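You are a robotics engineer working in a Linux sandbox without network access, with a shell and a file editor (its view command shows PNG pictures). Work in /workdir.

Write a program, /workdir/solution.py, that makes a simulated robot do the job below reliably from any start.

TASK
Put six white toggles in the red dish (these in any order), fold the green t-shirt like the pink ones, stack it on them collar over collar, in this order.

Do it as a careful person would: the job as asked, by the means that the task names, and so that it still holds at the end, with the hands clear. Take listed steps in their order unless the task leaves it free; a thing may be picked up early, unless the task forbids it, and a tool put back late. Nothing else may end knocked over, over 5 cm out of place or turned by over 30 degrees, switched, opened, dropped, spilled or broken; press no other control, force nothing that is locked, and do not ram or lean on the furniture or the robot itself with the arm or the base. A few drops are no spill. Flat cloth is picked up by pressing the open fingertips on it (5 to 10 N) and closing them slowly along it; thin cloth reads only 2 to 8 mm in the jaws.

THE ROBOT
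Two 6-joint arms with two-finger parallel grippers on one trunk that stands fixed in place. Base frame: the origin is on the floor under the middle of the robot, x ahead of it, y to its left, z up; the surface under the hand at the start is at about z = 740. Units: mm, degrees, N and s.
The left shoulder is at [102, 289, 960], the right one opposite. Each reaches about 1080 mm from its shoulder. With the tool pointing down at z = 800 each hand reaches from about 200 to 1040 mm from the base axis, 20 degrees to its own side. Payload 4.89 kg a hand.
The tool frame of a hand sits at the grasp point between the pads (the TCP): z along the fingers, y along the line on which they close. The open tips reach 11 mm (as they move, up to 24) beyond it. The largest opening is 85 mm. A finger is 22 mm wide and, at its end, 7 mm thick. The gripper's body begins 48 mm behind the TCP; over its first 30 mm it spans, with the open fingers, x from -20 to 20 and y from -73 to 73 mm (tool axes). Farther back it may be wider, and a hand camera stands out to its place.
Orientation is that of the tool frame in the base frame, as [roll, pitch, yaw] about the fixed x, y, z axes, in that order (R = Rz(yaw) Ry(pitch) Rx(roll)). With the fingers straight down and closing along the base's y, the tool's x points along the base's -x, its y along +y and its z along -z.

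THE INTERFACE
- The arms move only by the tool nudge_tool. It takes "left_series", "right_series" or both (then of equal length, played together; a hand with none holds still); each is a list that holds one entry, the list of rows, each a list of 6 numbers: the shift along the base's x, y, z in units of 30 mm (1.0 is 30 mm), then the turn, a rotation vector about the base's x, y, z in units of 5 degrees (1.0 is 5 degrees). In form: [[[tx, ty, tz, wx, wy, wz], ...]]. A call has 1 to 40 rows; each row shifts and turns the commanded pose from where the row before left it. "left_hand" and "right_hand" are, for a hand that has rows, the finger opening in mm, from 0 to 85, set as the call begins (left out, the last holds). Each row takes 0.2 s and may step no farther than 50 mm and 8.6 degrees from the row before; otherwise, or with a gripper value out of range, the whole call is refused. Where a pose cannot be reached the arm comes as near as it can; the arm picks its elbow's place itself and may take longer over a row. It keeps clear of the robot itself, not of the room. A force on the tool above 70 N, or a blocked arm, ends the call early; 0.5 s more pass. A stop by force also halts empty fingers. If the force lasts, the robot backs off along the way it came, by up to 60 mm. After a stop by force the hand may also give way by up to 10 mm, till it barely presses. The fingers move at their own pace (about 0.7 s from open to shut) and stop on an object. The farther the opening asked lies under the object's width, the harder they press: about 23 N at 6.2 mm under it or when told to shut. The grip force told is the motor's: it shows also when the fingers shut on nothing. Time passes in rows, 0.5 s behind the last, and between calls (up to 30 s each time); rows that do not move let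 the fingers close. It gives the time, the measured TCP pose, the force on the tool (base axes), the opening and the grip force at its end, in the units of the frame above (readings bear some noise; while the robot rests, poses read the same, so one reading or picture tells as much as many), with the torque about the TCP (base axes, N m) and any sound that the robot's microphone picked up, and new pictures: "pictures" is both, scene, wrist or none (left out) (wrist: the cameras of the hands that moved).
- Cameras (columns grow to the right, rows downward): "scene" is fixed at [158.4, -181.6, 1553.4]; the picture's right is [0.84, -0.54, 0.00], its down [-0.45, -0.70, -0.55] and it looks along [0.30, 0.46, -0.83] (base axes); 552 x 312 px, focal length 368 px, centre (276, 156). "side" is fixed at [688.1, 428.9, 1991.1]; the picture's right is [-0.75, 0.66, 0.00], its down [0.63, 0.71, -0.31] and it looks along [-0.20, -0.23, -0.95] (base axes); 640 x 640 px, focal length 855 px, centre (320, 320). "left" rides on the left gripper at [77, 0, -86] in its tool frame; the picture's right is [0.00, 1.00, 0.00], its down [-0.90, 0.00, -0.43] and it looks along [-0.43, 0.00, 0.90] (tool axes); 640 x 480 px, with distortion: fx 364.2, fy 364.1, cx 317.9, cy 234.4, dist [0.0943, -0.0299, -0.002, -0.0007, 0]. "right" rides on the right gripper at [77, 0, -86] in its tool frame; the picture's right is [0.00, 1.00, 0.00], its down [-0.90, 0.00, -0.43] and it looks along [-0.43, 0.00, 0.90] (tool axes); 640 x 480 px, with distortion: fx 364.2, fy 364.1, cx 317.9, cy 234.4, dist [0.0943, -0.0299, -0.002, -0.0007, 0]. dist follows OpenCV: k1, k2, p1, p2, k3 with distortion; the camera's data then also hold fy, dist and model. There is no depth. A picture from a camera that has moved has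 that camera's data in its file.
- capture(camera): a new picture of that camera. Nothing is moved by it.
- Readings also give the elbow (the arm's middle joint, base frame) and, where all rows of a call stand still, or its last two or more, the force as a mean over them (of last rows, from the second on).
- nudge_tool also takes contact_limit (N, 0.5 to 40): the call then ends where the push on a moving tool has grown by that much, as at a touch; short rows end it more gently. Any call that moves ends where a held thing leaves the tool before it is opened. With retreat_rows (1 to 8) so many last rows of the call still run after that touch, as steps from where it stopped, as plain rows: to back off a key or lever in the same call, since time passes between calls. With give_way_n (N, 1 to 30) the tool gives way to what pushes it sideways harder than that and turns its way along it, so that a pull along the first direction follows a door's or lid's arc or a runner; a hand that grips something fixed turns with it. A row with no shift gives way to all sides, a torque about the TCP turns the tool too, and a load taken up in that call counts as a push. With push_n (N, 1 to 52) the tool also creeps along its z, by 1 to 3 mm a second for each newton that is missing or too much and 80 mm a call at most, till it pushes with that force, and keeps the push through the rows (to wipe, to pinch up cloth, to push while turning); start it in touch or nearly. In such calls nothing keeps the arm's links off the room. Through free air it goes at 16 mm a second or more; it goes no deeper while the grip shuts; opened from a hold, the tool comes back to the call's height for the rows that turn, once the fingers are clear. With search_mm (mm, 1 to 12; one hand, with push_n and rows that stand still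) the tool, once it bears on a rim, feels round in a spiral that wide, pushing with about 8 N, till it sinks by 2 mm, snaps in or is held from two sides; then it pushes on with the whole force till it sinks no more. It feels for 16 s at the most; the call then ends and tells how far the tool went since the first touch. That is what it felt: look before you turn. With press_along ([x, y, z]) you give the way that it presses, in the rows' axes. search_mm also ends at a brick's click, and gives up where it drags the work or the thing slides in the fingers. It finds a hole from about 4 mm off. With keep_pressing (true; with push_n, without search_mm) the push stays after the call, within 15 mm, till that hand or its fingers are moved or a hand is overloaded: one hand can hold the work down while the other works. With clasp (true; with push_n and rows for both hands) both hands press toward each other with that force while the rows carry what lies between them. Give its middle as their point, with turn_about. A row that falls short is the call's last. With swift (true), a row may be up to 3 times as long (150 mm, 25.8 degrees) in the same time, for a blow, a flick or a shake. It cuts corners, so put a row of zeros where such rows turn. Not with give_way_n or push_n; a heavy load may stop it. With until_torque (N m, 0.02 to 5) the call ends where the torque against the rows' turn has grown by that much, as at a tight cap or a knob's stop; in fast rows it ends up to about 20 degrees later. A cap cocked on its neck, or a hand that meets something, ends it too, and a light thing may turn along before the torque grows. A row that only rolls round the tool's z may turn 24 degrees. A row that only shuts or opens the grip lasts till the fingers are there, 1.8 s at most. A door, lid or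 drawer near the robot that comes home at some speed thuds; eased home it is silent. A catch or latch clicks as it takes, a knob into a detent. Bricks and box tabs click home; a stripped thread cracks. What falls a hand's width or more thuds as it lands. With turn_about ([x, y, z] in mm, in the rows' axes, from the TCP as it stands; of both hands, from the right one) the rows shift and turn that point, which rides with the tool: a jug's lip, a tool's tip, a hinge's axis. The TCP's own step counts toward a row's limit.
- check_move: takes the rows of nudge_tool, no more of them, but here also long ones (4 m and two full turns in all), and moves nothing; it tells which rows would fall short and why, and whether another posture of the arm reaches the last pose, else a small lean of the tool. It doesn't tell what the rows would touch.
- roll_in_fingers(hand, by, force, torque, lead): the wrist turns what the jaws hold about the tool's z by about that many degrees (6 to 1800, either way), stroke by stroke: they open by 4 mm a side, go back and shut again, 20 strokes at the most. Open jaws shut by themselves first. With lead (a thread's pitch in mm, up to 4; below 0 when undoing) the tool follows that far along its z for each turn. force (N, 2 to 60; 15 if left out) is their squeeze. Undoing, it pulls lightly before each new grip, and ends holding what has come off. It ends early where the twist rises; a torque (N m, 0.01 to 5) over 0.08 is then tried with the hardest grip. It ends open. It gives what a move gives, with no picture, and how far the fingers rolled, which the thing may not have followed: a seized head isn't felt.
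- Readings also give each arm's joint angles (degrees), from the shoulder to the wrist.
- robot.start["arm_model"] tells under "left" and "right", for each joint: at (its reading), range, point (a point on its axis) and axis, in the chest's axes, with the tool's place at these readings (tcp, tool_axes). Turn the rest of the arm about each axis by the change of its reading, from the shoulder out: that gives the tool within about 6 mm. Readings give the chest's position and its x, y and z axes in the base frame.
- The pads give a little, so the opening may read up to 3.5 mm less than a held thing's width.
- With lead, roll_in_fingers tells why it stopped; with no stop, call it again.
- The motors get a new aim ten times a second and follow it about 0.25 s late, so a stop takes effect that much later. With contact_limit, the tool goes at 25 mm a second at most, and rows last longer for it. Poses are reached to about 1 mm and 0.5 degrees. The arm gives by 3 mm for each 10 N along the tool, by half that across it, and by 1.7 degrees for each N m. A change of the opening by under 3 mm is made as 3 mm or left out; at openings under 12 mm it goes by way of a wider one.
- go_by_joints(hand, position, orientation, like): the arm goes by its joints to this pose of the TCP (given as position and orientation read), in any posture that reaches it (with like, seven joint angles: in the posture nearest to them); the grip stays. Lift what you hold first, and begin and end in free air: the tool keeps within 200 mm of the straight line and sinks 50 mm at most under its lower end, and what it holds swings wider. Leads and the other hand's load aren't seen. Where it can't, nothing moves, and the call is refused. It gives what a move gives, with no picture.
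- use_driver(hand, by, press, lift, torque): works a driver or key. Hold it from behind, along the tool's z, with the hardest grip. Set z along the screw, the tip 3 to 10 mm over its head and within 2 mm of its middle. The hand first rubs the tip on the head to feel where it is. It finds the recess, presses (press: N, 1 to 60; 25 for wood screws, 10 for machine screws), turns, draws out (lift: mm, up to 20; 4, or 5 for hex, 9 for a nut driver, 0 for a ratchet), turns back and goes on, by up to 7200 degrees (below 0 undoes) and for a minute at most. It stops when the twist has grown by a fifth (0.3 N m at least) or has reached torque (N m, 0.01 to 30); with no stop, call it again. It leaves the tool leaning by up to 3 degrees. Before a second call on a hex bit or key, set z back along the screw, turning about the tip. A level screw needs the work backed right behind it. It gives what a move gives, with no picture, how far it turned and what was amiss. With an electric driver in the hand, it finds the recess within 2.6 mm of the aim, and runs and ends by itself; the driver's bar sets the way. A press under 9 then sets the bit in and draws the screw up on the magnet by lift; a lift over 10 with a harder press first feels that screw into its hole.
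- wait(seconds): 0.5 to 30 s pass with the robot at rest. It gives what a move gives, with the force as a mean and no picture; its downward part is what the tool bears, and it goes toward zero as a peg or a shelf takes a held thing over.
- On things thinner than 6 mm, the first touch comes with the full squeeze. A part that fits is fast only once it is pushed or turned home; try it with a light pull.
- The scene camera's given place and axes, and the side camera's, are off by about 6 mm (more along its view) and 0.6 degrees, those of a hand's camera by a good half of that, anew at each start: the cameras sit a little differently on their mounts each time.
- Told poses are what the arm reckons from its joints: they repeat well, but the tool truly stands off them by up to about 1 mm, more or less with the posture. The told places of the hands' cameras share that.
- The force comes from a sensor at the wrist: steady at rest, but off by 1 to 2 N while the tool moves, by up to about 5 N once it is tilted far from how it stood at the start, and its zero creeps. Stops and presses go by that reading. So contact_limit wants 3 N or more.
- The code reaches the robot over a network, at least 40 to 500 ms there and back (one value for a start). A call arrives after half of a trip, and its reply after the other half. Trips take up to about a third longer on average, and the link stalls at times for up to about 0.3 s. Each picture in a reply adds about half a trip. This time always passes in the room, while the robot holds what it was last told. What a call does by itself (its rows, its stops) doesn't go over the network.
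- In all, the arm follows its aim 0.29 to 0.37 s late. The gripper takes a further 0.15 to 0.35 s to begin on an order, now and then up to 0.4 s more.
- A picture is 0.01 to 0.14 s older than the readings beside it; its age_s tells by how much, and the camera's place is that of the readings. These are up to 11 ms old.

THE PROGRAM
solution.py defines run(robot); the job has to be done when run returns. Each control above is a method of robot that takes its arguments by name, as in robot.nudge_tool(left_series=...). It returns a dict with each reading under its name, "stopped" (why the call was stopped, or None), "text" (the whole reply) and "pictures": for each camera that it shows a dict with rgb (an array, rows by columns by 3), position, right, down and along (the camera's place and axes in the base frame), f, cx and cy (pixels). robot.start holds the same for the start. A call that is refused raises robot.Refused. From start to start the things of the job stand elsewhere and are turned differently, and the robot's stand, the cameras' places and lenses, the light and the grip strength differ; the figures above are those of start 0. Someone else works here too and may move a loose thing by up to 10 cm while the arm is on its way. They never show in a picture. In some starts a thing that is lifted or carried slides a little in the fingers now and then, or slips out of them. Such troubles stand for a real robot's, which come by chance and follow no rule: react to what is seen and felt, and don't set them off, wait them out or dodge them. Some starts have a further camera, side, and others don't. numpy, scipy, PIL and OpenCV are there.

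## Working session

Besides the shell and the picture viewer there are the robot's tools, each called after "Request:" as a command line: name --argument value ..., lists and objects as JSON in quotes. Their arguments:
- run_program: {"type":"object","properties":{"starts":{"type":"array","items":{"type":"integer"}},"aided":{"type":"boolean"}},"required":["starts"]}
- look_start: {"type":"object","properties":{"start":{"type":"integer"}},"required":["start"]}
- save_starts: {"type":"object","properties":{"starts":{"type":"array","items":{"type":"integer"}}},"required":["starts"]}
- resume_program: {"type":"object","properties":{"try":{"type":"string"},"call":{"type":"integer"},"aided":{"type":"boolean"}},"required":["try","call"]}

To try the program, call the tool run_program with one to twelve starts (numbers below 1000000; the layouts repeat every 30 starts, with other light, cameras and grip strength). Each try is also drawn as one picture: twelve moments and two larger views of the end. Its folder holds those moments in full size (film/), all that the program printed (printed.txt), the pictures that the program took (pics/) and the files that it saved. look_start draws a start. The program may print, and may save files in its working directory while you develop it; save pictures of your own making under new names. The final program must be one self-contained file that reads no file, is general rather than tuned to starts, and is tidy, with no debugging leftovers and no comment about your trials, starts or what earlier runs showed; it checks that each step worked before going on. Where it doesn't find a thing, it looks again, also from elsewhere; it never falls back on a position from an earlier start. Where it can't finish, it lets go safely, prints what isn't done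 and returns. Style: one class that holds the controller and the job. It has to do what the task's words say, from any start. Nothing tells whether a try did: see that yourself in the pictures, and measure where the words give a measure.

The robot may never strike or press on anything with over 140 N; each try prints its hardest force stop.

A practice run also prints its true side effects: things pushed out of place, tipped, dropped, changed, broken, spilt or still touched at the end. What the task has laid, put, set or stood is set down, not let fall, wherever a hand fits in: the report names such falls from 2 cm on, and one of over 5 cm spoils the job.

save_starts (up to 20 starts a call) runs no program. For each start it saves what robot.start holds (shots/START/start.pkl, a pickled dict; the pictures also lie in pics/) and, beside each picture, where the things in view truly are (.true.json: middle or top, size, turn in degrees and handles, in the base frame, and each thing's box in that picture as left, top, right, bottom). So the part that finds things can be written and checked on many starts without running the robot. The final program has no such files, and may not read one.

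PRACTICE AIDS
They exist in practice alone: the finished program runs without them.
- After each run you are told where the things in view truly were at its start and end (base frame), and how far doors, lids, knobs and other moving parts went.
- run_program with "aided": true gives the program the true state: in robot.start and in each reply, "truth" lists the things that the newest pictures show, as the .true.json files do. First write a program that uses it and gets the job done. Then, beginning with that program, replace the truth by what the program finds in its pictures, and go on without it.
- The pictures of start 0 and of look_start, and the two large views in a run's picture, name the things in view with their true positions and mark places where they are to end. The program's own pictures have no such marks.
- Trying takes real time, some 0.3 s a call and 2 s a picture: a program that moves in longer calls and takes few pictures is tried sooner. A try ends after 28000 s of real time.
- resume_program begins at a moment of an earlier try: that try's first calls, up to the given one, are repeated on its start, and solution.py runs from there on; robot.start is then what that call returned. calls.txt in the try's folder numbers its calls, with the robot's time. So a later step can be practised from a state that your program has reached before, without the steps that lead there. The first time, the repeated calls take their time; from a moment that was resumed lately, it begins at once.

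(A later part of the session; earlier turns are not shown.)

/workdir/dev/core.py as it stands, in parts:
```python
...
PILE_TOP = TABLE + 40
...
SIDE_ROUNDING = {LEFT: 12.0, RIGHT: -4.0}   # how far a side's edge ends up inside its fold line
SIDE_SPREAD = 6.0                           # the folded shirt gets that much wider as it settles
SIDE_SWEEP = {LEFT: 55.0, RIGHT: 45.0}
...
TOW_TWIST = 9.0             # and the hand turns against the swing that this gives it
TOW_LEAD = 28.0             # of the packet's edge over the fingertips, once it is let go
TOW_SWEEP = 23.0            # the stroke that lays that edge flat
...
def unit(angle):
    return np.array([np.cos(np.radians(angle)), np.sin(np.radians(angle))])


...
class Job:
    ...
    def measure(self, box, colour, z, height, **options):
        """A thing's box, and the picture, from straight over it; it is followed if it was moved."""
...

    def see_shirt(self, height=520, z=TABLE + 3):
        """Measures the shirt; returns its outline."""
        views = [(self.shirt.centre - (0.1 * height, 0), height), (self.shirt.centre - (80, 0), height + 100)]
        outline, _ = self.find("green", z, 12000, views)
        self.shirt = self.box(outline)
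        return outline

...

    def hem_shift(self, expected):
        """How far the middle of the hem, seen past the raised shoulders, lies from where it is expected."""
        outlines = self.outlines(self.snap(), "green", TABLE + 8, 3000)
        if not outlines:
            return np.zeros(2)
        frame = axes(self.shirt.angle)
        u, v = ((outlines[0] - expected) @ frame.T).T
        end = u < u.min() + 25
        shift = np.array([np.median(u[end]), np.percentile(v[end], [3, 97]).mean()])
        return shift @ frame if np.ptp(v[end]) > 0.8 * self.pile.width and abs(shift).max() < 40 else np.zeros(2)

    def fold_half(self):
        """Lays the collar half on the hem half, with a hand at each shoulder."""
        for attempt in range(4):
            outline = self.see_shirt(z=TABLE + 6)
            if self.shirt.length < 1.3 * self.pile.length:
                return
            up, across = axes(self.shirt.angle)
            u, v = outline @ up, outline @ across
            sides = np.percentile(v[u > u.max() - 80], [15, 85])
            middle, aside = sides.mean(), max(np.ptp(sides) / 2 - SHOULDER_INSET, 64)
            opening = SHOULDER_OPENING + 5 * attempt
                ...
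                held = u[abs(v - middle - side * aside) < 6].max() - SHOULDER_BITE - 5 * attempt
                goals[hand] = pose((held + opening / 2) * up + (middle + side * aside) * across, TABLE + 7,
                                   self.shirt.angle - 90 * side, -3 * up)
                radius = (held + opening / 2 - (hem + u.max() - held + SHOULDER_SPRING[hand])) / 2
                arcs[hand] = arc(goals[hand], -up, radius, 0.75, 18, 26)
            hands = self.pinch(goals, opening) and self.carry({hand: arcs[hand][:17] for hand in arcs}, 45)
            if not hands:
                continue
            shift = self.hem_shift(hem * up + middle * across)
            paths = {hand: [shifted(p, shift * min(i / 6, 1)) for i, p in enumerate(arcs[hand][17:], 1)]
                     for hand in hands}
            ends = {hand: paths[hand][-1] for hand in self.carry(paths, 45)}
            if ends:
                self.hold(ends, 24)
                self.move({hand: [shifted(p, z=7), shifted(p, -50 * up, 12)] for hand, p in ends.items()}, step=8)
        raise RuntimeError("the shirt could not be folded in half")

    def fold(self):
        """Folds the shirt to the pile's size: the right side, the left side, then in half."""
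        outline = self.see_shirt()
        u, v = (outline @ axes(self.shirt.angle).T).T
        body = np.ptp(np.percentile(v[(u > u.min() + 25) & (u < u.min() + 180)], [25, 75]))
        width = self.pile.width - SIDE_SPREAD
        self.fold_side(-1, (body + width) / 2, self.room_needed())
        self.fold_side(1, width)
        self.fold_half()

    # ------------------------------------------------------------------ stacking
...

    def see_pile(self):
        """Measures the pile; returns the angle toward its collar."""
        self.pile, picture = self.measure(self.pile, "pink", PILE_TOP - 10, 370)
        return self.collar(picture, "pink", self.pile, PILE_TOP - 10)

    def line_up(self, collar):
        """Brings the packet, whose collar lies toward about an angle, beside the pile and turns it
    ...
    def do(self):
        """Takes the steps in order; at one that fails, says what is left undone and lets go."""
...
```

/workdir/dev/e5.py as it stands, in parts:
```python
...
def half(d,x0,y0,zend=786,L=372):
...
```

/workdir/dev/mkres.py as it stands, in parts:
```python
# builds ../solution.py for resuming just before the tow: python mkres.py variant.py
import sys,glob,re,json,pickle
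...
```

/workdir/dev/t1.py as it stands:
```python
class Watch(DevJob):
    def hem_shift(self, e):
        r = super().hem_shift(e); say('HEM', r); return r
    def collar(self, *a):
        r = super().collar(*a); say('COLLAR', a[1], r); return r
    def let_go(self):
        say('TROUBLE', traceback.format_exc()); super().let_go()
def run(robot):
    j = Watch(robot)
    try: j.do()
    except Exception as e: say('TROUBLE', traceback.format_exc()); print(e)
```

```bash
cd /workdir/runs; for d in 041_*; do echo $d $(grep SURVEY $d/log.txt | sed 's/.*\[\[/[[/') $(grep "MEAS pink" $d/log.txt | head -1) $(grep "^SHIRT" $d/log.txt | cut -d']' -f2 | awk -F, '{printf "%dx%d ",$3,$4}'); done; grep -n "def room_needed" -A14 ../dev/core.py | head -5
```

```text
041_start123453 [[452.0, 495.6], -4.2, 187.7, 177.0] MEAS pink [[452.9, 497.7], -3.5, 189.1, 173.5] 392x452 392x452 390x319 391x319 392x175 390x174 190x177 191x178 189x178
041_start1504 [[361.7, 429.6], 6.5, 187.6, 177.0] MEAS pink [[362.3, 432.0], 7.5, 189.1, 173.6] 392x453 392x453 390x320 390x320 392x175 390x174 186x177 186x179 189x178
041_start240013 [[345.2, 588.4], 2.0, 187.5, 175.5] MEAS pink [[345.7, 590.9], 3.0, 188.3, 173.0] 392x452 392x453 388x318 389x319 390x169 388x168 186x167 186x168 189x168
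041_start30049 [[516.8, 580.6], 7.5, 187.0, 175.7] MEAS pink [[516.6, 582.2], 8.8, 187.5, 172.5] 390x451 390x450 389x315 390x316 390x174 388x173 193x177 193x177 194x175
041_start333336 [[433.6, 478.0], 2.5, 187.4, 176.8] MEAS pink [[434.1, 481.6], 3.5, 188.9, 173.5] 392x452 392x452 390x314 390x315 391x173 389x172 195x173 196x172 195x171
041_start456785 [[507.2, 452.0], -3.5, 187.2, 176.4] MEAS pink [[507.3, 454.5], -2.8, 189.2, 173.7] 392x451 392x452 391x315 390x316 392x175 389x174 193x177 194x175 197x175
041_start555549 [[394.8, 635.6], 5.0, 187.5, 176.1] MEAS pink [[394.4, 638.2], 5.8, 188.3, 173.2] 392x451 391x451 390x312 389x313 390x177 388x176 183x177 186x177 186x176
041_start612015 [[447.7, 499.2], -8.0, 187.9, 176.4] MEAS pink [[448.3, 501.1], -7.2, 189.0, 173.8] 392x453 393x453 389x314 390x314 392x175 390x174 190x176 191x177 194x172
041_start7022 [[448.3, 529.7], 5.5, 187.8, 176.8] MEAS pink [[449.0, 531.1], 6.2, 189.2, 173.7] 393x453 392x452 391x314 392x314 392x172 389x171 191x171 191x173 192x173
041_start777761 [[390.1, 626.9], -3.5, 187.8, 176.0] MEAS pink [[390.3, 629.7], -3.2, 189.0, 173.4] 392x452 392x452 390x315 390x316 391x174 388x172 191x172 192x172 195x173
041_start90017 [[501.0, 557.8], 2.5, 187.4, 177.1] MEAS pink [[500.6, 560.5], 3.5, 188.1, 173.3] 392x452 392x452 389x312 390x314 390x178 388x177 193x177 192x175 192x176
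041_start987667 [[478.0, 498.6], 7.8, 187.8, 177.3] MEAS pink [[478.2, 502.2], 8.8, 189.3, 173.9] 393x453 393x453 390x312 390x314 391x176 389x175 187x178 189x179 192x179
568:    def room_needed(self):
569-        """The least drag of the shirt, right and ahead, that brings all its folds into both arms' reach."""
570-        frame, yaw = axes(self.shirt.angle), self.shirt.angle
571-        ahead, aside = self.shirt.length / 2, self.shirt.width / 2
572-        stations = [((ahead / 2, aside, 0), (-ahead, aside * 2 / 3, 0)),
```

```bash
cd /workdir/dev; cp core.py core_v4.py; cp ../solution.py solution_run042.py; python - <<'E'
s=open('core.py').read()
def rep(a,b):
    global s
    assert s.count(a)==1,(s.count(a),a)
    s=s.replace(a,b)
rep("SIDE_SPREAD = 6.0  ","SIDE_SPREAD = 3.0  ")
rep('''TOW_LEAD = 28.0 ''','''TOW_SHEAR = 5.0             # how far the tow draws the upper half over the lower one
TOW_LEAD = 28.0 ''')
rep('''    def hem_shift(self, expected):
        """How far the middle of the hem, seen past the raised shoulders, lies from where it is expected."""
''','''    def hem_shift(self, expected, width):
        """How far the middle of the hem, seen past the raised shoulders, lies from where it is expected.
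        Its width stands in for its right corner where the fingers hide that."""
''')
rep('''        shift = np.array([np.median(u[end]), np.percentile(v[end], [3, 97]).mean()])
        return shift @ frame if np.ptp(v[end]) > 0.8 * self.pile.width and abs(shift).max() < 40 else np.zeros(2)
''','''        right, left = np.percentile(v[end], [3, 97])
        shift = np.array([np.median(u[end]), left - max(left - right, width) / 2])
        return shift @ frame if left - right > 0.7 * width and abs(shift).max() < 40 else np.zeros(2)
''')
rep('''    def fold_half(self):
        """Lays the collar half on the hem half, with a hand at each shoulder."""
''','''    def fold_half(self, collar):
        """Lays the collar half on the hem half, with a hand at each shoulder. It is laid a little to
        one side, against the tow onto a pile whose collar lies toward an angle."""
''')
rep('''            shift = self.hem_shift(hem * up + middle * across)
''','''            hem_width = np.ptp(np.percentile(v[u < u.min() + 25], [3, 97]))
            shift = self.hem_shift(hem * up + middle * across, hem_width) + TOW_SHEAR * (unit(collar) @ up) * across
''')
rep('''then in half."""
        outline = self.see_shirt()
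''','''then in half."""
        collar = self.see_pile()
        outline = self.see_shirt()
''')
rep("        self.fold_half()\n","        self.fold_half(collar)\n")
sp='''    def see_pile(self):
        """Measures the pile; returns the angle toward its collar."""
        self.pile, picture = self.measure(self.pile, "pink", PILE_TOP - 10, 370)
        return self.collar(picture, "pink", self.pile, PILE_TOP - 10)

'''
rep(sp,'')
rep("    def see_shirt(self,",sp+"    def see_shirt(self,")
open('core.py','w').write(s)
open('../solution.py','w').write(s+'\n\ndef run(robot):\n    Job(robot).do()\n')
E
sed -i 's/def hem_shift(self, e):/def hem_shift(self, *e):/; s/hem_shift(e)/hem_shift(*e)/' t1.py
awk 'length>120{print FILENAME": "FNR": "length}' ../solution.py; cd ..; python -c "import solution"; diff dev/solution_run042.py solution.py | wc -l
```

```text
50
```

Request:
run_program --starts '[114,119,200000,500003,72008,8010,660012,910,150016,420018]'

```text
start 114: the program ran to its end; ended at 329 s after 158 calls; force stops 0; side effects: none; picture: runs/043_start114/film.png
truly, at the start (base frame, mm): white toggle middle [435.0, 165.0, 752.0], turned -10.0 degrees; red dish middle [776.0, 474.0, 757.0], turned -35.0 degrees; white toggle middle [565.0, 160.0, 752.0], turned -160.0 degrees; white toggle middle [355.0, 230.0, 752.0], turned -70.0 degrees; white toggle middle [495.0, 90.0, 752.0], turned -50.0 degrees; white toggle middle [505.0, 235.0, 752.0], turned -105.0 degrees; white toggle middle [360.0, 102.0, 752.0], turned -120.0 degrees; green t-shirt middle [495.0, 160.0, 742.0], its own corners (two of the hem, then the upper outer ends) [[290.0, 9.0, 742.0], [290.0, 311.0, 743.0], [596.0, 390.0, 743.0], [596.0, -70.0, 743.0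]], the middle of its top edge [675.0, 160.0, 742.0], 100% lying open; folded pink t-shirt middle [404.0, 515.0, 770.0], turned -89.0 degrees; folded pink t-shirt middle [400.0, 508.0, 750.0], turned -92.0 degrees; brown mailer left inner wall middle [405.0, -151.0, 741.0], turned to 0.0 degrees (shut 90.0, open 0.0); brown mailer left lid wing middle [580.0, -240.0, 741.0], turned to 0.0 degrees (shut 90.0, open 0.0); brown mailer left back ear middle [492.0, -230.0, 741.0], turned to 0.0 degrees (shut 90.0, open 0.0); brown mailer left wall top middle [405.0, -185.0, 741.0], turned to 0.0 degrees (shut 90.0, open 0.0); brown mailer left outer wall middle [405.0, -220.0, 741.0], turned to -0.0 degrees (shut 90.0, open 0.0); brown mailer lid middle [579.0, -340.0, 741.0], turned to -0.0 degrees (shut 90.0, open 0.0)
truly, at the end (base frame, mm): white toggle middle [726.0, 482.0, 753.0], turned -37.0 degrees; red dish middle [776.0, 474.0, 757.0], turned -35.0 degrees; white toggle middle [754.0, 522.0, 753.0], turned -32.0 degrees; white toggle middle [799.0, 430.0, 753.0], turned -31.0 degrees; white toggle middle [829.0, 471.0, 753.0], turned -29.0 degrees; white toggle middle [762.0, 455.0, 753.0], turned -35.0 degrees; white toggle middle [790.0, 497.0, 753.0], turned -34.0 degrees; green t-shirt middle [394.0, 516.0, 792.0], its own corners (two of the hem, then the upper outer ends) [[486.0, 560.0, 790.0], [483.0, 494.0, 791.0], [431.0, 549.0, 788.0], [411.0, 476.0, 796.0]], the middle of its top edge [486.0, 515.0, 790.0], 27% lying open; folded pink t-shirt middle [404.0, 515.0, 770.0], turned -89.0 degrees; folded pink t-shirt middle [400.0, 508.0, 750.0], turned -92.0 degrees; brown mailer middle [405.0, -340.0, 741.0], turned -90.0 degrees; brown mailer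 back wall middle [493.0, -340.0, 741.0], turned to -0.0 degrees (shut 90.0, open 0.0); brown mailer front wall middle [317.0, -340.0, 741.0], turned to 0.0 degrees (shut 90.0, open 0.0); brown mailer left outer wall middle [405.0, -220.0, 741.0], turned to -0.0 degrees (shut 90.0, open 0.0); brown mailer left back ear middle [492.0, -230.0, 741.0], turned to 0.0 degrees (shut 90.0, open 0.0); brown mailer right outer wall middle [405.0, -460.0, 741.0], turned to -0.0 degrees (shut 90.0, open 0.0)
truly, parts that move: brown mailer left inner wall turns from 90 (shut) to 0 (open) degrees: 0 at the start, 0 to 0 on the way, 0 at the end; brown mailer left lid wing turns from 90 (shut) to 0 (open) degrees: 0 at the start, 0 to 0 on the way, 0 at the end; brown mailer left back ear turns from 90 (shut) to 0 (open) degrees: 0 at the start, 0 to 0 on the way, 0 at the end; brown mailer left wall top turns from 90 (shut) to 0 (open) degrees: 0 at the start, 0 to 0 on the way, 0 at the end; brown mailer left outer wall turns from 90 (shut) to 0 (open) degrees: -0 at the start, -0 to -0 on the way, -0 at the end; brown mailer lid turns from 90 (shut) to 0 (open) degrees: -0 at the start, -0 to -0 on the way, -0 at the end; brown mailer back wall turns from 90 (shut) to 0 (open) degrees: -0 at the start, -0 to -0 on the way, -0 at the end; brown mailer left front ear turns from 90 (shut) to 0 (open) degrees: -0 at the start, -0 to -0 on the way, -0 at the end

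start 119: the program ran to its end; ended at 324 s after 160 calls; force stops 0; side effects: none; picture: runs/043_start119/film.png
truly, at the start (base frame, mm): white toggle middle [485.0, 215.0, 752.0], turned -10.0 degrees; red dish middle [699.0, 574.0, 757.0], turned -57.0 degrees; white toggle middle [405.0, 280.0, 752.0], turned -70.0 degrees; white toggle middle [615.0, 210.0, 752.0], turned -160.0 degrees; white toggle middle [415.0, 152.0, 752.0], turned -124.0 degrees; white toggle middle [545.0, 140.0, 752.0], turned -50.0 degrees; white toggle middle [550.0, 286.0, 752.0], turned -102.0 degrees; green t-shirt middle [545.0, 210.0, 742.0], its own corners (two of the hem, then the upper outer ends) [[340.0, 59.0, 742.0], [340.0, 361.0, 743.0], [646.0, 440.0, 743.0], [646.0, -20.0, 743.0]], the middle of its top edge [725.0, 210.0, 742.0], 100% lying open; folded pink t-shirt middle [452.0, 551.0, 770.0], turned -95.0 degrees; folded pink t-shirt middle [445.0, 545.0, 750.0], turned -98.0 degrees; brown mailer left inner wall middle [455.0, -101.0, 741.0], turned to 0.0 degrees (shut 90.0, open 0.0); brown mailer left wall top middle [455.0, -135.0, 741.0], turned to 0.0 degrees (shut 90.0, open 0.0); brown mailer left back ear middle [542.0, -180.0, 741.0], turned to 0.0 degrees (shut 90.0, open 0.0); brown mailer left outer wall middle [455.0, -170.0, 741.0], turned to -0.0 degrees (shut 90.0, open 0.0); brown mailer left lid wing middle [630.0, -190.0, 741.0], turned to 0.0 degrees (shut 90.0, open 0.0); brown mailer left front ear middle [368.0, -180.0, 741.0], turned to -0.0 degrees (shut 90.0, open 0.0)
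truly, at the end (base frame, mm): white toggle middle [748.0, 547.0, 753.0], turned -53.0 degrees; red dish middle [700.0, 574.0, 757.0], turned -57.0 degrees; white toggle middle [697.0, 626.0, 753.0], turned -58.0 degrees; white toggle middle [704.0, 523.0, 753.0], turned -55.0 degrees; white toggle middle [655.0, 594.0, 753.0], turned -56.0 degrees; white toggle middle [721.0, 588.0, 753.0], turned -55.0 degrees; white toggle middle [678.0, 560.0, 753.0], turned -57.0 degrees; green t-shirt middle [445.0, 552.0, 793.0], its own corners (two of the hem, then the upper outer ends) [[541.0, 597.0, 790.0], [525.0, 507.0, 792.0], [479.0, 576.0, 786.0], [471.0, 516.0, 794.0]], the middle of its top edge [537.0, 553.0, 789.0], 28% lying open; folded pink t-shirt middle [452.0, 551.0, 770.0], turned -95.0 degrees; folded pink t-shirt middle [445.0, 545.0, 750.0], turned -98.0 degrees; brown mailer middle [455.0, -290.0, 741.0], turned -90.0 degrees; brown mailer front wall middle [367.0, -290.0, 741.0], turned to 0.0 degrees (shut 90.0, open 0.0); brown mailer right front ear middle [368.0, -400.0, 741.0], turned to -0.0 degrees (shut 90.0, open 0.0); brown mailer right outer wall middle [455.0, -410.0, 741.0], turned to -0.0 degrees (shut 90.0, open 0.0); brown mailer right wall top middle [455.0, -445.0, 741.0], turned to 0.0 degrees (shut 90.0, open 0.0); brown mailer back wall middle [543.0, -290.0, 741.0], turned to -0.0 degrees (shut 90.0, open 0.0)
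truly, parts that move: brown mailer left inner wall turns from 90 (shut) to 0 (open) degrees: 0 at the start, 0 to 0 on the way, 0 at the end; brown mailer left wall top turns from 90 (shut) to 0 (open) degrees: 0 at the start, 0 to 0 on the way, 0 at the end; brown mailer left back ear turns from 90 (shut) to 0 (open) degrees: 0 at the start, 0 to 0 on the way, 0 at the end; brown mailer left outer wall turns from 90 (shut) to 0 (open) degrees: -0 at the start, -0 to -0 on the way, -0 at the end; brown mailer left lid wing turns from 90 (shut) to 0 (open) degrees: 0 at the start, 0 to 0 on the way, 0 at the end; brown mailer left front ear turns from 90 (shut) to 0 (open) degrees: -0 at the start, -0 to -0 on the way, -0 at the end; brown mailer front wall turns from 90 (shut) to 0 (open) degrees: 0 at the start, 0 to 0 on the way, 0 at the end; brown mailer back wall turns from 90 (shut) to 0 (open) degrees: -0 at the start, -0 to -0 on the way, -0 at the end

start 200000: the program ran to its end; ended at 362 s after 164 calls; force stops 0; side effects: none; picture: runs/043_start200000/film.png
truly, at the start (base frame, mm): white toggle middle [415.0, 200.0, 752.0], turned -125.0 degrees; red dish middle [692.0, 617.0, 757.0], turned 140.0 degrees; white toggle middle [405.0, 330.0, 752.0], turned -70.0 degrees; white toggle middle [545.0, 190.0, 752.0], turned -50.0 degrees; white toggle middle [555.0, 335.0, 752.0], turned -105.0 degrees; white toggle middle [615.0, 260.0, 752.0], turned -160.0 degrees; white toggle middle [485.0, 265.0, 752.0], turned -10.0 degrees; green t-shirt middle [545.0, 260.0, 742.0], its own corners (two of the hem, then the upper outer ends) [[340.0, 109.0, 742.0], [340.0, 411.0, 743.0], [646.0, 490.0, 743.0], [646.0, 30.0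, 743.0]], the middle of its top edge [725.0, 260.0, 742.0], 100% lying open; folded pink t-shirt middle [460.0, 586.0, 770.0], turned -97.0 degrees; folded pink t-shirt middle [452.0, 579.0, 750.0], turned -100.0 degrees; brown mailer left inner wall middle [455.0, -51.0, 741.0], turned to 0.0 degrees (shut 90.0, open 0.0); brown mailer left back ear middle [542.0, -130.0, 741.0], turned to 0.0 degrees (shut 90.0, open 0.0); brown mailer left wall top middle [455.0, -85.0, 741.0], turned to 0.0 degrees (shut 90.0, open 0.0); brown mailer left lid wing middle [630.0, -140.0, 741.0], turned to 0.0 degrees (shut 90.0, open 0.0); brown mailer left outer wall middle [455.0, -120.0, 741.0], turned to -0.0 degrees (shut 90.0, open 0.0); brown mailer left front ear middle [368.0, -130.0, 741.0], turned to -0.0 degrees (shut 90.0, open 0.0)
truly, at the end (base frame, mm): white toggle middle [639.0, 621.0, 753.0], turned -41.0 degrees; red dish middle [693.0, 615.0, 757.0], turned 140.0 degrees; white toggle middle [673.0, 656.0, 753.0], turned -23.0 degrees; white toggle middle [710.0, 571.0, 753.0], turned -37.0 degrees; white toggle middle [744.0, 604.0, 753.0], turned -36.0 degrees; white toggle middle [675.0, 598.0, 753.0], turned -40.0 degrees; white toggle middle [709.0, 636.0, 753.0], turned -39.0 degrees; green t-shirt middle [453.0, 585.0, 792.0], its own corners (two of the hem, then the upper outer ends) [[543.0, 624.0, 790.0], [537.0, 539.0, 790.0], [483.0, 622.0, 786.0], [474.0, 547.0, 795.0]], the middle of its top edge [544.0, 578.0, 789.0], 28% lying open; folded pink t-shirt middle [460.0, 586.0, 770.0], turned -97.0 degrees; folded pink t-shirt middle [452.0, 579.0, 750.0], turned -100.0 degrees; brown mailer right outer wall middle [455.0, -360.0, 741.0],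 turned to -0.0 degrees (shut 90.0, open 0.0); brown mailer right front ear middle [368.0, -350.0, 741.0], turned to -0.0 degrees (shut 90.0, open 0.0); brown mailer right wall top middle [455.0, -395.0, 741.0], turned to 0.0 degrees (shut 90.0, open 0.0); brown mailer middle [455.0, -240.0, 741.0], turned -90.0 degrees; brown mailer front wall middle [367.0, -240.0, 741.0], turned to 0.0 degrees (shut 90.0, open 0.0); brown mailer right inner wall middle [455.0, -429.0, 741.0], turned to 0.0 degrees (shut 90.0, open 0.0)
truly, parts that move: brown mailer left inner wall turns from 90 (shut) to 0 (open) degrees: 0 at the start, 0 to 0 on the way, 0 at the end; brown mailer left back ear turns from 90 (shut) to 0 (open) degrees: 0 at the start, 0 to 0 on the way, 0 at the end; brown mailer left wall top turns from 90 (shut) to 0 (open) degrees: 0 at the start, 0 to 0 on the way, 0 at the end; brown mailer left lid wing turns from 90 (shut) to 0 (open) degrees: 0 at the start, 0 to 0 on the way, 0 at the end; brown mailer left outer wall turns from 90 (shut) to 0 (open) degrees: -0 at the start, -0 to -0 on the way, -0 at the end; brown mailer left front ear turns from 90 (shut) to 0 (open) degrees: -0 at the start, -0 to -0 on the way, -0 at the end; brown mailer right outer wall turns from 90 (shut) to 0 (open) degrees: -0 at the start, -0 to -0 on the way, -0 at the end; brown mailer right front ear turns from 90 (shut) to 0 (open) degrees: -0 at the start, -0 to -0 on the way, -0 at the end

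start 500003: the program ran to its end; ended at 353 s after 163 calls; force stops 0; side effects: none; picture: runs/043_start500003/film.png
truly, at the start (base frame, mm): white toggle middle [492.0, 260.0, 752.0], turned 3.0 degrees; red dish middle [768.0, 557.0, 757.0], turned -13.0 degrees; white toggle middle [405.0, 325.0, 752.0], turned -75.0 degrees; white toggle middle [555.0, 335.0, 752.0], turned -105.0 degrees; white toggle middle [415.0, 200.0, 752.0], turned -125.0 degrees; white toggle middle [543.0, 191.0, 752.0], turned -48.0 degrees; white toggle middle [615.0, 260.0, 752.0], turned -160.0 degrees; green t-shirt middle [545.0, 260.0, 742.0], its own corners (two of the hem, then the upper outer ends) [[340.0, 109.0, 742.0], [340.0, 411.0, 743.0], [646.0, 490.0, 743.0], [646.0, 30.0, 743.0]], the middle of its top edge [725.0, 260.0, 742.0], 100% lying open; folded pink t-shirt middle [455.0, 608.0, 770.0], turned -92.0 degrees; folded pink t-shirt middle [449.0, 601.0, 750.0], turned -95.0 degrees; brown mailer left inner wall middle [455.0, -51.0, 741.0], turned to 0.0 degrees (shut 90.0, open 0.0); brown mailer left wall top middle [455.0, -85.0, 741.0], turned to 0.0 degrees (shut 90.0, open 0.0); brown mailer left back ear middle [542.0, -130.0, 741.0], turned to 0.0 degrees (shut 90.0, open 0.0); brown mailer left outer wall middle [455.0, -120.0, 741.0], turned to -0.0 degrees (shut 90.0, open 0.0); brown mailer left lid wing middle [630.0, -140.0, 741.0], turned to 0.0 degrees (shut 90.0, open 0.0); brown mailer left front ear middle [368.0, -130.0, 741.0], turned to -0.0 degrees (shut 90.0, open 0.0)
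truly, at the end (base frame, mm): white toggle middle [711.0, 541.0, 753.0], turned 21.0 degrees; red dish middle [768.0, 557.0, 757.0], turned -13.0 degrees; white toggle middle [727.0, 584.0, 753.0], turned -3.0 degrees; white toggle middle [806.0, 524.0, 753.0], turned -10.0 degrees; white toggle middle [817.0, 570.0, 753.0], turned -12.0 degrees; white toggle middle [762.0, 534.0, 753.0], turned -13.0 degrees; white toggle middle [773.0, 582.0, 753.0], turned -13.0 degrees; green t-shirt middle [446.0, 608.0, 793.0], its own corners (two of the hem, then the upper outer ends) [[533.0, 646.0, 791.0], [533.0, 569.0, 791.0], [472.0, 646.0, 791.0], [469.0, 566.0, 795.0]], the middle of its top edge [541.0, 614.0, 788.0], 27% lying open; folded pink t-shirt middle [455.0, 608.0, 770.0], turned -92.0 degrees; folded pink t-shirt middle [449.0, 601.0, 750.0], turned -95.0 degrees; brown mailer right outer wall middle [455.0, -360.0, 741.0], turned to -0.0 degrees (shut 90.0, open 0.0); brown mailer right front ear middle [368.0, -350.0, 741.0], turned to -0.0 degrees (shut 90.0, open 0.0); brown mailer right wall top middle [455.0, -395.0, 741.0], turned to 0.0 degrees (shut 90.0, open 0.0); brown mailer middle [455.0, -240.0, 741.0], turned -90.0 degrees; brown mailer front wall middle [367.0, -240.0, 741.0], turned to 0.0 degrees (shut 90.0, open 0.0); brown mailer right inner wall middle [455.0, -429.0, 741.0], turned to 0.0 degrees (shut 90.0, open 0.0)
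truly, parts that move: brown mailer left inner wall turns from 90 (shut) to 0 (open) degrees: 0 at the start, 0 to 0 on the way, 0 at the end; brown mailer left wall top turns from 90 (shut) to 0 (open) degrees: 0 at the start, 0 to 0 on the way, 0 at the end; brown mailer left back ear turns from 90 (shut) to 0 (open) degrees: 0 at the start, 0 to 0 on the way, 0 at the end; brown mailer left outer wall turns from 90 (shut) to 0 (open) degrees: -0 at the start, -0 to -0 on the way, -0 at the end; brown mailer left lid wing turns from 90 (shut) to 0 (open) degrees: 0 at the start, 0 to 0 on the way, 0 at the end; brown mailer left front ear turns from 90 (shut) to 0 (open) degrees: -0 at the start, -0 to -0 on the way, -0 at the end; brown mailer right front ear turns from 90 (shut) to 0 (open) degrees: -0 at the start, -0 to -0 on the way, -0 at the end; brown mailer front wall turns from 90 (shut) to 0 (open) degrees: 0 at the start, 0 to 0 on the way, 0 at the end

start 72008: the program ran to its end; ended at 322 s after 159 calls; force stops 0; side effects: none; picture: runs/043_start72008/film.png
truly, at the start (base frame, mm): white toggle middle [555.0, 293.0, 752.0], turned -95.0 degrees; red dish middle [803.0, 548.0, 757.0], turned 9.0 degrees; white toggle middle [415.0, 150.0, 752.0], turned -125.0 degrees; white toggle middle [485.0, 215.0, 752.0], turned -10.0 degrees; white toggle middle [544.0, 139.0, 752.0], turned -51.0 degrees; white toggle middle [615.0, 210.0, 752.0], turned -160.0 degrees; white toggle middle [407.0, 273.0, 752.0], turned -72.0 degrees; green t-shirt middle [545.0, 210.0, 742.0], its own corners (two of the hem, then the upper outer ends) [[340.0, 59.0, 742.0], [340.0, 361.0, 743.0], [646.0, 440.0, 743.0], [646.0, -20.0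, 743.0]], the middle of its top edge [725.0, 210.0, 742.0], 100% lying open; folded pink t-shirt middle [479.0, 563.0, 770.0], turned -91.0 degrees; folded pink t-shirt middle [473.0, 556.0, 750.0], turned -93.0 degrees; brown mailer left inner wall middle [455.0, -101.0, 741.0], turned to 0.0 degrees (shut 90.0, open 0.0); brown mailer left wall top middle [455.0, -135.0, 741.0], turned to 0.0 degrees (shut 90.0, open 0.0); brown mailer left back ear middle [542.0, -180.0, 741.0], turned to 0.0 degrees (shut 90.0, open 0.0); brown mailer left outer wall middle [455.0, -170.0, 741.0], turned to -0.0 degrees (shut 90.0, open 0.0); brown mailer left lid wing middle [630.0, -190.0, 741.0], turned to 0.0 degrees (shut 90.0, open 0.0); brown mailer left front ear middle [368.0, -180.0, 741.0], turned to -0.0 degrees (shut 90.0, open 0.0)
truly, at the end (base frame, mm): white toggle middle [763.0, 519.0, 753.0], turned 5.0 degrees; red dish middle [803.0, 548.0, 757.0], turned 9.0 degrees; white toggle middle [755.0, 569.0, 753.0], turned 6.0 degrees; white toggle middle [851.0, 533.0, 753.0], turned 12.0 degrees; white toggle middle [840.0, 581.0, 753.0], turned 9.0 degrees; white toggle middle [807.0, 524.0, 753.0], turned 9.0 degrees; white toggle middle [799.0, 573.0, 753.0], turned 8.0 degrees; green t-shirt middle [469.0, 568.0, 792.0], its own corners (two of the hem, then the upper outer ends) [[557.0, 608.0, 790.0], [548.0, 548.0, 791.0], [496.0, 606.0, 789.0], [484.0, 527.0, 796.0]], the middle of its top edge [563.0, 565.0, 794.0], 27% lying open; folded pink t-shirt middle [479.0, 563.0, 770.0], turned -91.0 degrees; folded pink t-shirt middle [473.0, 556.0, 750.0], turned -93.0 degrees; brown mailer middle [455.0, -290.0, 741.0], turned -90.0 degrees; brown mailer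 front wall middle [367.0, -290.0, 741.0], turned to 0.0 degrees (shut 90.0, open 0.0); brown mailer right front ear middle [368.0, -400.0, 741.0], turned to -0.0 degrees (shut 90.0, open 0.0); brown mailer right outer wall middle [455.0, -410.0, 741.0], turned to -0.0 degrees (shut 90.0, open 0.0); brown mailer right wall top middle [455.0, -445.0, 741.0], turned to 0.0 degrees (shut 90.0, open 0.0); brown mailer back wall middle [543.0, -290.0, 741.0], turned to -0.0 degrees (shut 90.0, open 0.0)
truly, parts that move: brown mailer left inner wall turns from 90 (shut) to 0 (open) degrees: 0 at the start, 0 to 0 on the way, 0 at the end; brown mailer left wall top turns from 90 (shut) to 0 (open) degrees: 0 at the start, 0 to 0 on the way, 0 at the end; brown mailer left back ear turns from 90 (shut) to 0 (open) degrees: 0 at the start, 0 to 0 on the way, 0 at the end; brown mailer left outer wall turns from 90 (shut) to 0 (open) degrees: -0 at the start, -0 to -0 on the way, -0 at the end; brown mailer left lid wing turns from 90 (shut) to 0 (open) degrees: 0 at the start, 0 to 0 on the way, 0 at the end; brown mailer left front ear turns from 90 (shut) to 0 (open) degrees: -0 at the start, -0 to -0 on the way, -0 at the end; brown mailer back wall turns from 90 (shut) to 0 (open) degrees: -0 at the start, -0 to -0 on the way, -0 at the end; brown mailer lid turns from 90 (shut) to 0 (open) degrees: -0 at the start, -0 to -0 on the way, -0 at the end

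start 8010: the program ran to its end; ended at 335 s after 164 calls; force stops 0; side effects: none; picture: runs/043_start8010/film.png
truly, at the start (base frame, mm): white toggle middle [515.0, 110.0, 752.0], turned -160.0 degrees; red dish middle [621.0, 434.0, 757.0], turned -89.0 degrees; white toggle middle [445.0, 40.0, 752.0], turned -50.0 degrees; white toggle middle [309.0, 50.0, 752.0], turned -131.0 degrees; white toggle middle [301.0, 174.0, 752.0], turned -87.0 degrees; white toggle middle [464.0, 182.0, 752.0], turned -108.0 degrees; white toggle middle [385.0, 115.0, 752.0], turned -10.0 degrees; green t-shirt middle [445.0, 110.0, 742.0], its own corners (two of the hem, then the upper outer ends) [[240.0, -41.0, 742.0], [240.0, 261.0, 743.0], [546.0, 340.0, 743.0], [546.0, -120.0, 743.0]], the middle of its top edge [625.0, 110.0, 742.0], 100% lying open; folded pink t-shirt middle [353.0, 443.0, 770.0], turned -82.0 degrees; folded pink t-shirt middle [348.0, 439.0, 750.0], turned -84.0 degrees; brown mailer left lid wing middle [530.0, -290.0, 741.0], turned to 0.0 degrees (shut 90.0, open 0.0); brown mailer left back ear middle [442.0, -280.0, 741.0], turned to 0.0 degrees (shut 90.0, open 0.0); brown mailer left inner wall middle [355.0, -201.0, 741.0], turned to 0.0 degrees (shut 90.0, open 0.0); brown mailer left wall top middle [355.0, -235.0, 741.0], turned to 0.0 degrees (shut 90.0, open 0.0); brown mailer left outer wall middle [355.0, -270.0, 741.0], turned to -0.0 degrees (shut 90.0, open 0.0)
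truly, at the end (base frame, mm): white toggle middle [648.0, 390.0, 753.0], turned -88.0 degrees; red dish middle [621.0, 432.0, 757.0], turned -89.0 degrees; white toggle middle [644.0, 472.0, 753.0], turned -85.0 degrees; white toggle middle [597.0, 385.0, 753.0], turned -87.0 degrees; white toggle middle [593.0, 475.0, 753.0], turned -87.0 degrees; white toggle middle [644.0, 435.0, 753.0], turned -86.0 degrees; white toggle middle [595.0, 432.0, 753.0], turned -88.0 degrees; green t-shirt middle [345.0, 443.0, 792.0], its own corners (two of the hem, then the upper outer ends) [[422.0, 499.0, 790.0], [438.0, 419.0, 791.0], [371.0, 483.0, 788.0], [378.0, 415.0, 794.0]], the middle of its top edge [439.0, 455.0, 788.0], 28% lying open; folded pink t-shirt middle [353.0, 443.0, 770.0], turned -82.0 degrees; folded pink t-shirt middle [348.0, 439.0, 750.0], turned -84.0 degrees; brown mailer left back ear middle [442.0, -280.0, 741.0], turned to 0.0 degrees (shut 90.0, open 0.0); brown mailer back wall middle [443.0, -390.0, 741.0], turned to -0.0 degrees (shut 90.0, open 0.0); brown mailer left outer wall middle [355.0, -270.0, 741.0], turned to -0.0 degrees (shut 90.0, open 0.0); brown mailer middle [355.0, -390.0, 741.0], turned -90.0 degrees; brown mailer left wall top middle [355.0, -235.0, 741.0], turned to 0.0 degrees (shut 90.0, open 0.0); brown mailer left lid wing middle [530.0, -290.0, 741.0], turned to 0.0 degrees (shut 90.0, open 0.0)
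truly, parts that move: brown mailer left lid wing turns from 90 (shut) to 0 (open) degrees: 0 at the start, 0 to 0 on the way, 0 at the end; brown mailer left back ear turns from 90 (shut) to 0 (open) degrees: 0 at the start, 0 to 0 on the way, 0 at the end; brown mailer left inner wall turns from 90 (shut) to 0 (open) degrees: 0 at the start, 0 to 0 on the way, 0 at the end; brown mailer left wall top turns from 90 (shut) to 0 (open) degrees: 0 at the start, 0 to 0 on the way, 0 at the end; brown mailer left outer wall turns from 90 (shut) to 0 (open) degrees: -0 at the start, -0 to -0 on the way, -0 at the end; brown mailer back wall turns from 90 (shut) to 0 (open) degrees: -0 at the start, -0 to -0 on the way, -0 at the end; brown mailer lid turns from 90 (shut) to 0 (open) degrees: -0 at the start, -0 to -0 on the way, -0 at the end; brown mailer left front ear turns from 90 (shut) to 0 (open) degrees: -0 at the start, -0 to -0 on the way, -0 at the end

start 660012: the program ran to its end; ended at 340 s after 165 calls; force stops 0; side effects: none; picture: runs/043_start660012/film.png
truly, at the start (base frame, mm): white toggle middle [415.0, 441.0, 749.0], turned -66.0 degrees; red dish middle [699.0, 635.0, 757.0], turned 167.0 degrees; white toggle middle [495.0, 190.0, 752.0], turned -50.0 degrees; white toggle middle [505.0, 335.0, 752.0], turned -105.0 degrees; white toggle middle [365.0, 200.0, 752.0], turned -125.0 degrees; white toggle middle [565.0, 260.0, 752.0], turned -160.0 degrees; white toggle middle [440.0, 266.0, 752.0], turned -3.0 degrees; green t-shirt middle [495.0, 260.0, 742.0], its own corners (two of the hem, then the upper outer ends) [[290.0, 109.0, 742.0], [290.0, 411.0, 743.0], [596.0, 490.0, 743.0], [596.0, 30.0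, 743.0]], the middle of its top edge [675.0, 260.0, 742.0], 100% lying open; folded pink t-shirt middle [391.0, 604.0, 770.0], turned -86.0 degrees; folded pink t-shirt middle [386.0, 597.0, 750.0], turned -89.0 degrees; brown mailer left lid wing middle [580.0, -140.0, 741.0], turned to 0.0 degrees (shut 90.0, open 0.0); brown mailer left back ear middle [492.0, -130.0, 741.0], turned to 0.0 degrees (shut 90.0, open 0.0); brown mailer left inner wall middle [405.0, -51.0, 741.0], turned to 0.0 degrees (shut 90.0, open 0.0); brown mailer left wall top middle [405.0, -85.0, 741.0], turned to 0.0 degrees (shut 90.0, open 0.0); brown mailer left outer wall middle [405.0, -120.0, 741.0], turned to -0.0 degrees (shut 90.0, open 0.0); brown mailer lid middle [579.0, -240.0, 741.0], turned to -0.0 degrees (shut 90.0, open 0.0)
truly, at the end (base frame, mm): white toggle middle [650.0, 623.0, 753.0], turned -16.0 degrees; red dish middle [699.0, 635.0, 757.0], turned 167.0 degrees; white toggle middle [664.0, 669.0, 753.0], turned -15.0 degrees; white toggle middle [735.0, 596.0, 753.0], turned -12.0 degrees; white toggle middle [750.0, 649.0, 753.0], turned -9.0 degrees; white toggle middle [693.0, 611.0, 753.0], turned -12.0 degrees; white toggle middle [705.0, 660.0, 753.0], turned -13.0 degrees; green t-shirt middle [384.0, 600.0, 793.0], its own corners (two of the hem, then the upper outer ends) [[464.0, 644.0, 797.0], [476.0, 575.0, 791.0], [403.0, 629.0, 786.0], [414.0, 563.0, 794.0]], the middle of its top edge [477.0, 617.0, 787.0], 27% lying open; folded pink t-shirt middle [391.0, 604.0, 770.0], turned -86.0 degrees; folded pink t-shirt middle [386.0, 597.0, 750.0], turned -89.0 degrees; brown mailer right outer wall middle [405.0, -360.0, 741.0], turned to -0.0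 degrees (shut 90.0, open 0.0); brown mailer right wall top middle [405.0, -395.0, 741.0], turned to 0.0 degrees (shut 90.0, open 0.0); brown mailer right back ear middle [492.0, -350.0, 741.0], turned to 0.0 degrees (shut 90.0, open 0.0); brown mailer middle [405.0, -240.0, 741.0], turned -90.0 degrees; brown mailer right inner wall middle [405.0, -429.0, 741.0], turned to 0.0 degrees (shut 90.0, open 0.0); brown mailer right front ear middle [318.0, -350.0, 741.0], turned to -0.0 degrees (shut 90.0, open 0.0)
truly, parts that move: brown mailer left lid wing turns from 90 (shut) to 0 (open) degrees: 0 at the start, 0 to 0 on the way, 0 at the end; brown mailer left back ear turns from 90 (shut) to 0 (open) degrees: 0 at the start, 0 to 0 on the way, 0 at the end; brown mailer left inner wall turns from 90 (shut) to 0 (open) degrees: 0 at the start, 0 to 0 on the way, 0 at the end; brown mailer left wall top turns from 90 (shut) to 0 (open) degrees: 0 at the start, 0 to 0 on the way, 0 at the end; brown mailer left outer wall turns from 90 (shut) to 0 (open) degrees: -0 at the start, -0 to -0 on the way, -0 at the end; brown mailer lid turns from 90 (shut) to 0 (open) degrees: -0 at the start, -0 to -0 on the way, -0 at the end; brown mailer right outer wall turns from 90 (shut) to 0 (open) degrees: -0 at the start, -0 to -0 on the way, -0 at the end; brown mailer right wall top turns from 90 (shut) to 0 (open) degrees: 0 at the start, 0 to 0 on the way, 0 at the end

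start 910: the program ran to its end; ended at 330 s after 165 calls; force stops 0; side effects: none; picture: runs/043_start910/film.png
truly, at the start (base frame, mm): white toggle middle [355.0, 330.0, 752.0], turned -70.0 degrees; red dish middle [741.0, 510.0, 757.0], turned -22.0 degrees; white toggle middle [565.0, 260.0, 752.0], turned -160.0 degrees; white toggle middle [439.0, 265.0, 752.0], turned -12.0 degrees; white toggle middle [354.0, 193.0, 752.0], turned -103.0 degrees; white toggle middle [502.0, 334.0, 752.0], turned -114.0 degrees; white toggle middle [495.0, 190.0, 752.0], turned -50.0 degrees; green t-shirt middle [495.0, 260.0, 742.0], its own corners (two of the hem, then the upper outer ends) [[290.0, 109.0, 742.0], [290.0, 411.0, 743.0], [596.0, 490.0, 743.0], [596.0, 30.0, 743.0]], the middle of its top edge [675.0, 260.0, 742.0], 100% lying open; folded pink t-shirt middle [401.0, 593.0, 770.0], turned -87.0 degrees; folded pink t-shirt middle [396.0, 585.0, 750.0], turned -89.0 degrees; brown mailer left inner wall middle [405.0, -51.0, 741.0], turned to 0.0 degrees (shut 90.0, open 0.0); brown mailer left wall top middle [405.0, -85.0, 741.0], turned to 0.0 degrees (shut 90.0, open 0.0); brown mailer left back ear middle [492.0, -130.0, 741.0], turned to 0.0 degrees (shut 90.0, open 0.0); brown mailer left outer wall middle [405.0, -120.0, 741.0], turned to -0.0 degrees (shut 90.0, open 0.0); brown mailer left lid wing middle [580.0, -140.0, 741.0], turned to 0.0 degrees (shut 90.0, open 0.0); brown mailer left front ear middle [318.0, -130.0, 741.0], turned to -0.0 degrees (shut 90.0, open 0.0)
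truly, at the end (base frame, mm): white toggle middle [693.0, 506.0, 753.0], turned -25.0 degrees; red dish middle [743.0, 510.0, 757.0], turned -22.0 degrees; white toggle middle [711.0, 551.0, 753.0], turned -25.0 degrees; white toggle middle [776.0, 470.0, 753.0], turned -18.0 degrees; white toggle middle [791.0, 518.0, 753.0], turned -22.0 degrees; white toggle middle [734.0, 488.0, 753.0], turned -22.0 degrees; white toggle middle [750.0, 533.0, 753.0], turned -22.0 degrees; green t-shirt middle [399.0, 589.0, 792.0], its own corners (two of the hem, then the upper outer ends) [[484.0, 637.0, 791.0], [493.0, 563.0, 791.0], [420.0, 626.0, 788.0], [432.0, 557.0, 795.0]], the middle of its top edge [490.0, 596.0, 789.0], 27% lying open; folded pink t-shirt middle [401.0, 593.0, 770.0], turned -87.0 degrees; folded pink t-shirt middle [396.0, 585.0, 750.0], turned -89.0 degrees; brown mailer right outer wall middle [405.0, -360.0, 741.0], turned to -0.0 degrees (shut 90.0, open 0.0); brown mailer right wall top middle [405.0, -395.0, 741.0], turned to 0.0 degrees (shut 90.0, open 0.0); brown mailer right back ear middle [492.0, -350.0, 741.0], turned to 0.0 degrees (shut 90.0, open 0.0); brown mailer middle [405.0, -240.0, 741.0], turned -90.0 degrees; brown mailer right inner wall middle [405.0, -429.0, 741.0], turned to 0.0 degrees (shut 90.0, open 0.0); brown mailer right front ear middle [318.0, -350.0, 741.0], turned to -0.0 degrees (shut 90.0, open 0.0)
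truly, parts that move: brown mailer left inner wall turns from 90 (shut) to 0 (open) degrees: 0 at the start, 0 to 0 on the way, 0 at the end; brown mailer left wall top turns from 90 (shut) to 0 (open) degrees: 0 at the start, 0 to 0 on the way, 0 at the end; brown mailer left back ear turns from 90 (shut) to 0 (open) degrees: 0 at the start, 0 to 0 on the way, 0 at the end; brown mailer left outer wall turns from 90 (shut) to 0 (open) degrees: -0 at the start, -0 to -0 on the way, -0 at the end; brown mailer left lid wing turns from 90 (shut) to 0 (open) degrees: 0 at the start, 0 to 0 on the way, 0 at the end; brown mailer left front ear turns from 90 (shut) to 0 (open) degrees: -0 at the start, -0 to -0 on the way, -0 at the end; brown mailer back wall turns from 90 (shut) to 0 (open) degrees: -0 at the start, -0 to -0 on the way, -0 at the end; brown mailer front wall turns from 90 (shut) to 0 (open) degrees: 0 at the start, 0 to 0 on the way, 0 at the end

start 150016: the program ran to its end; ended at 302 s after 160 calls; force stops 0; side effects: none; picture: runs/043_start150016/film.png
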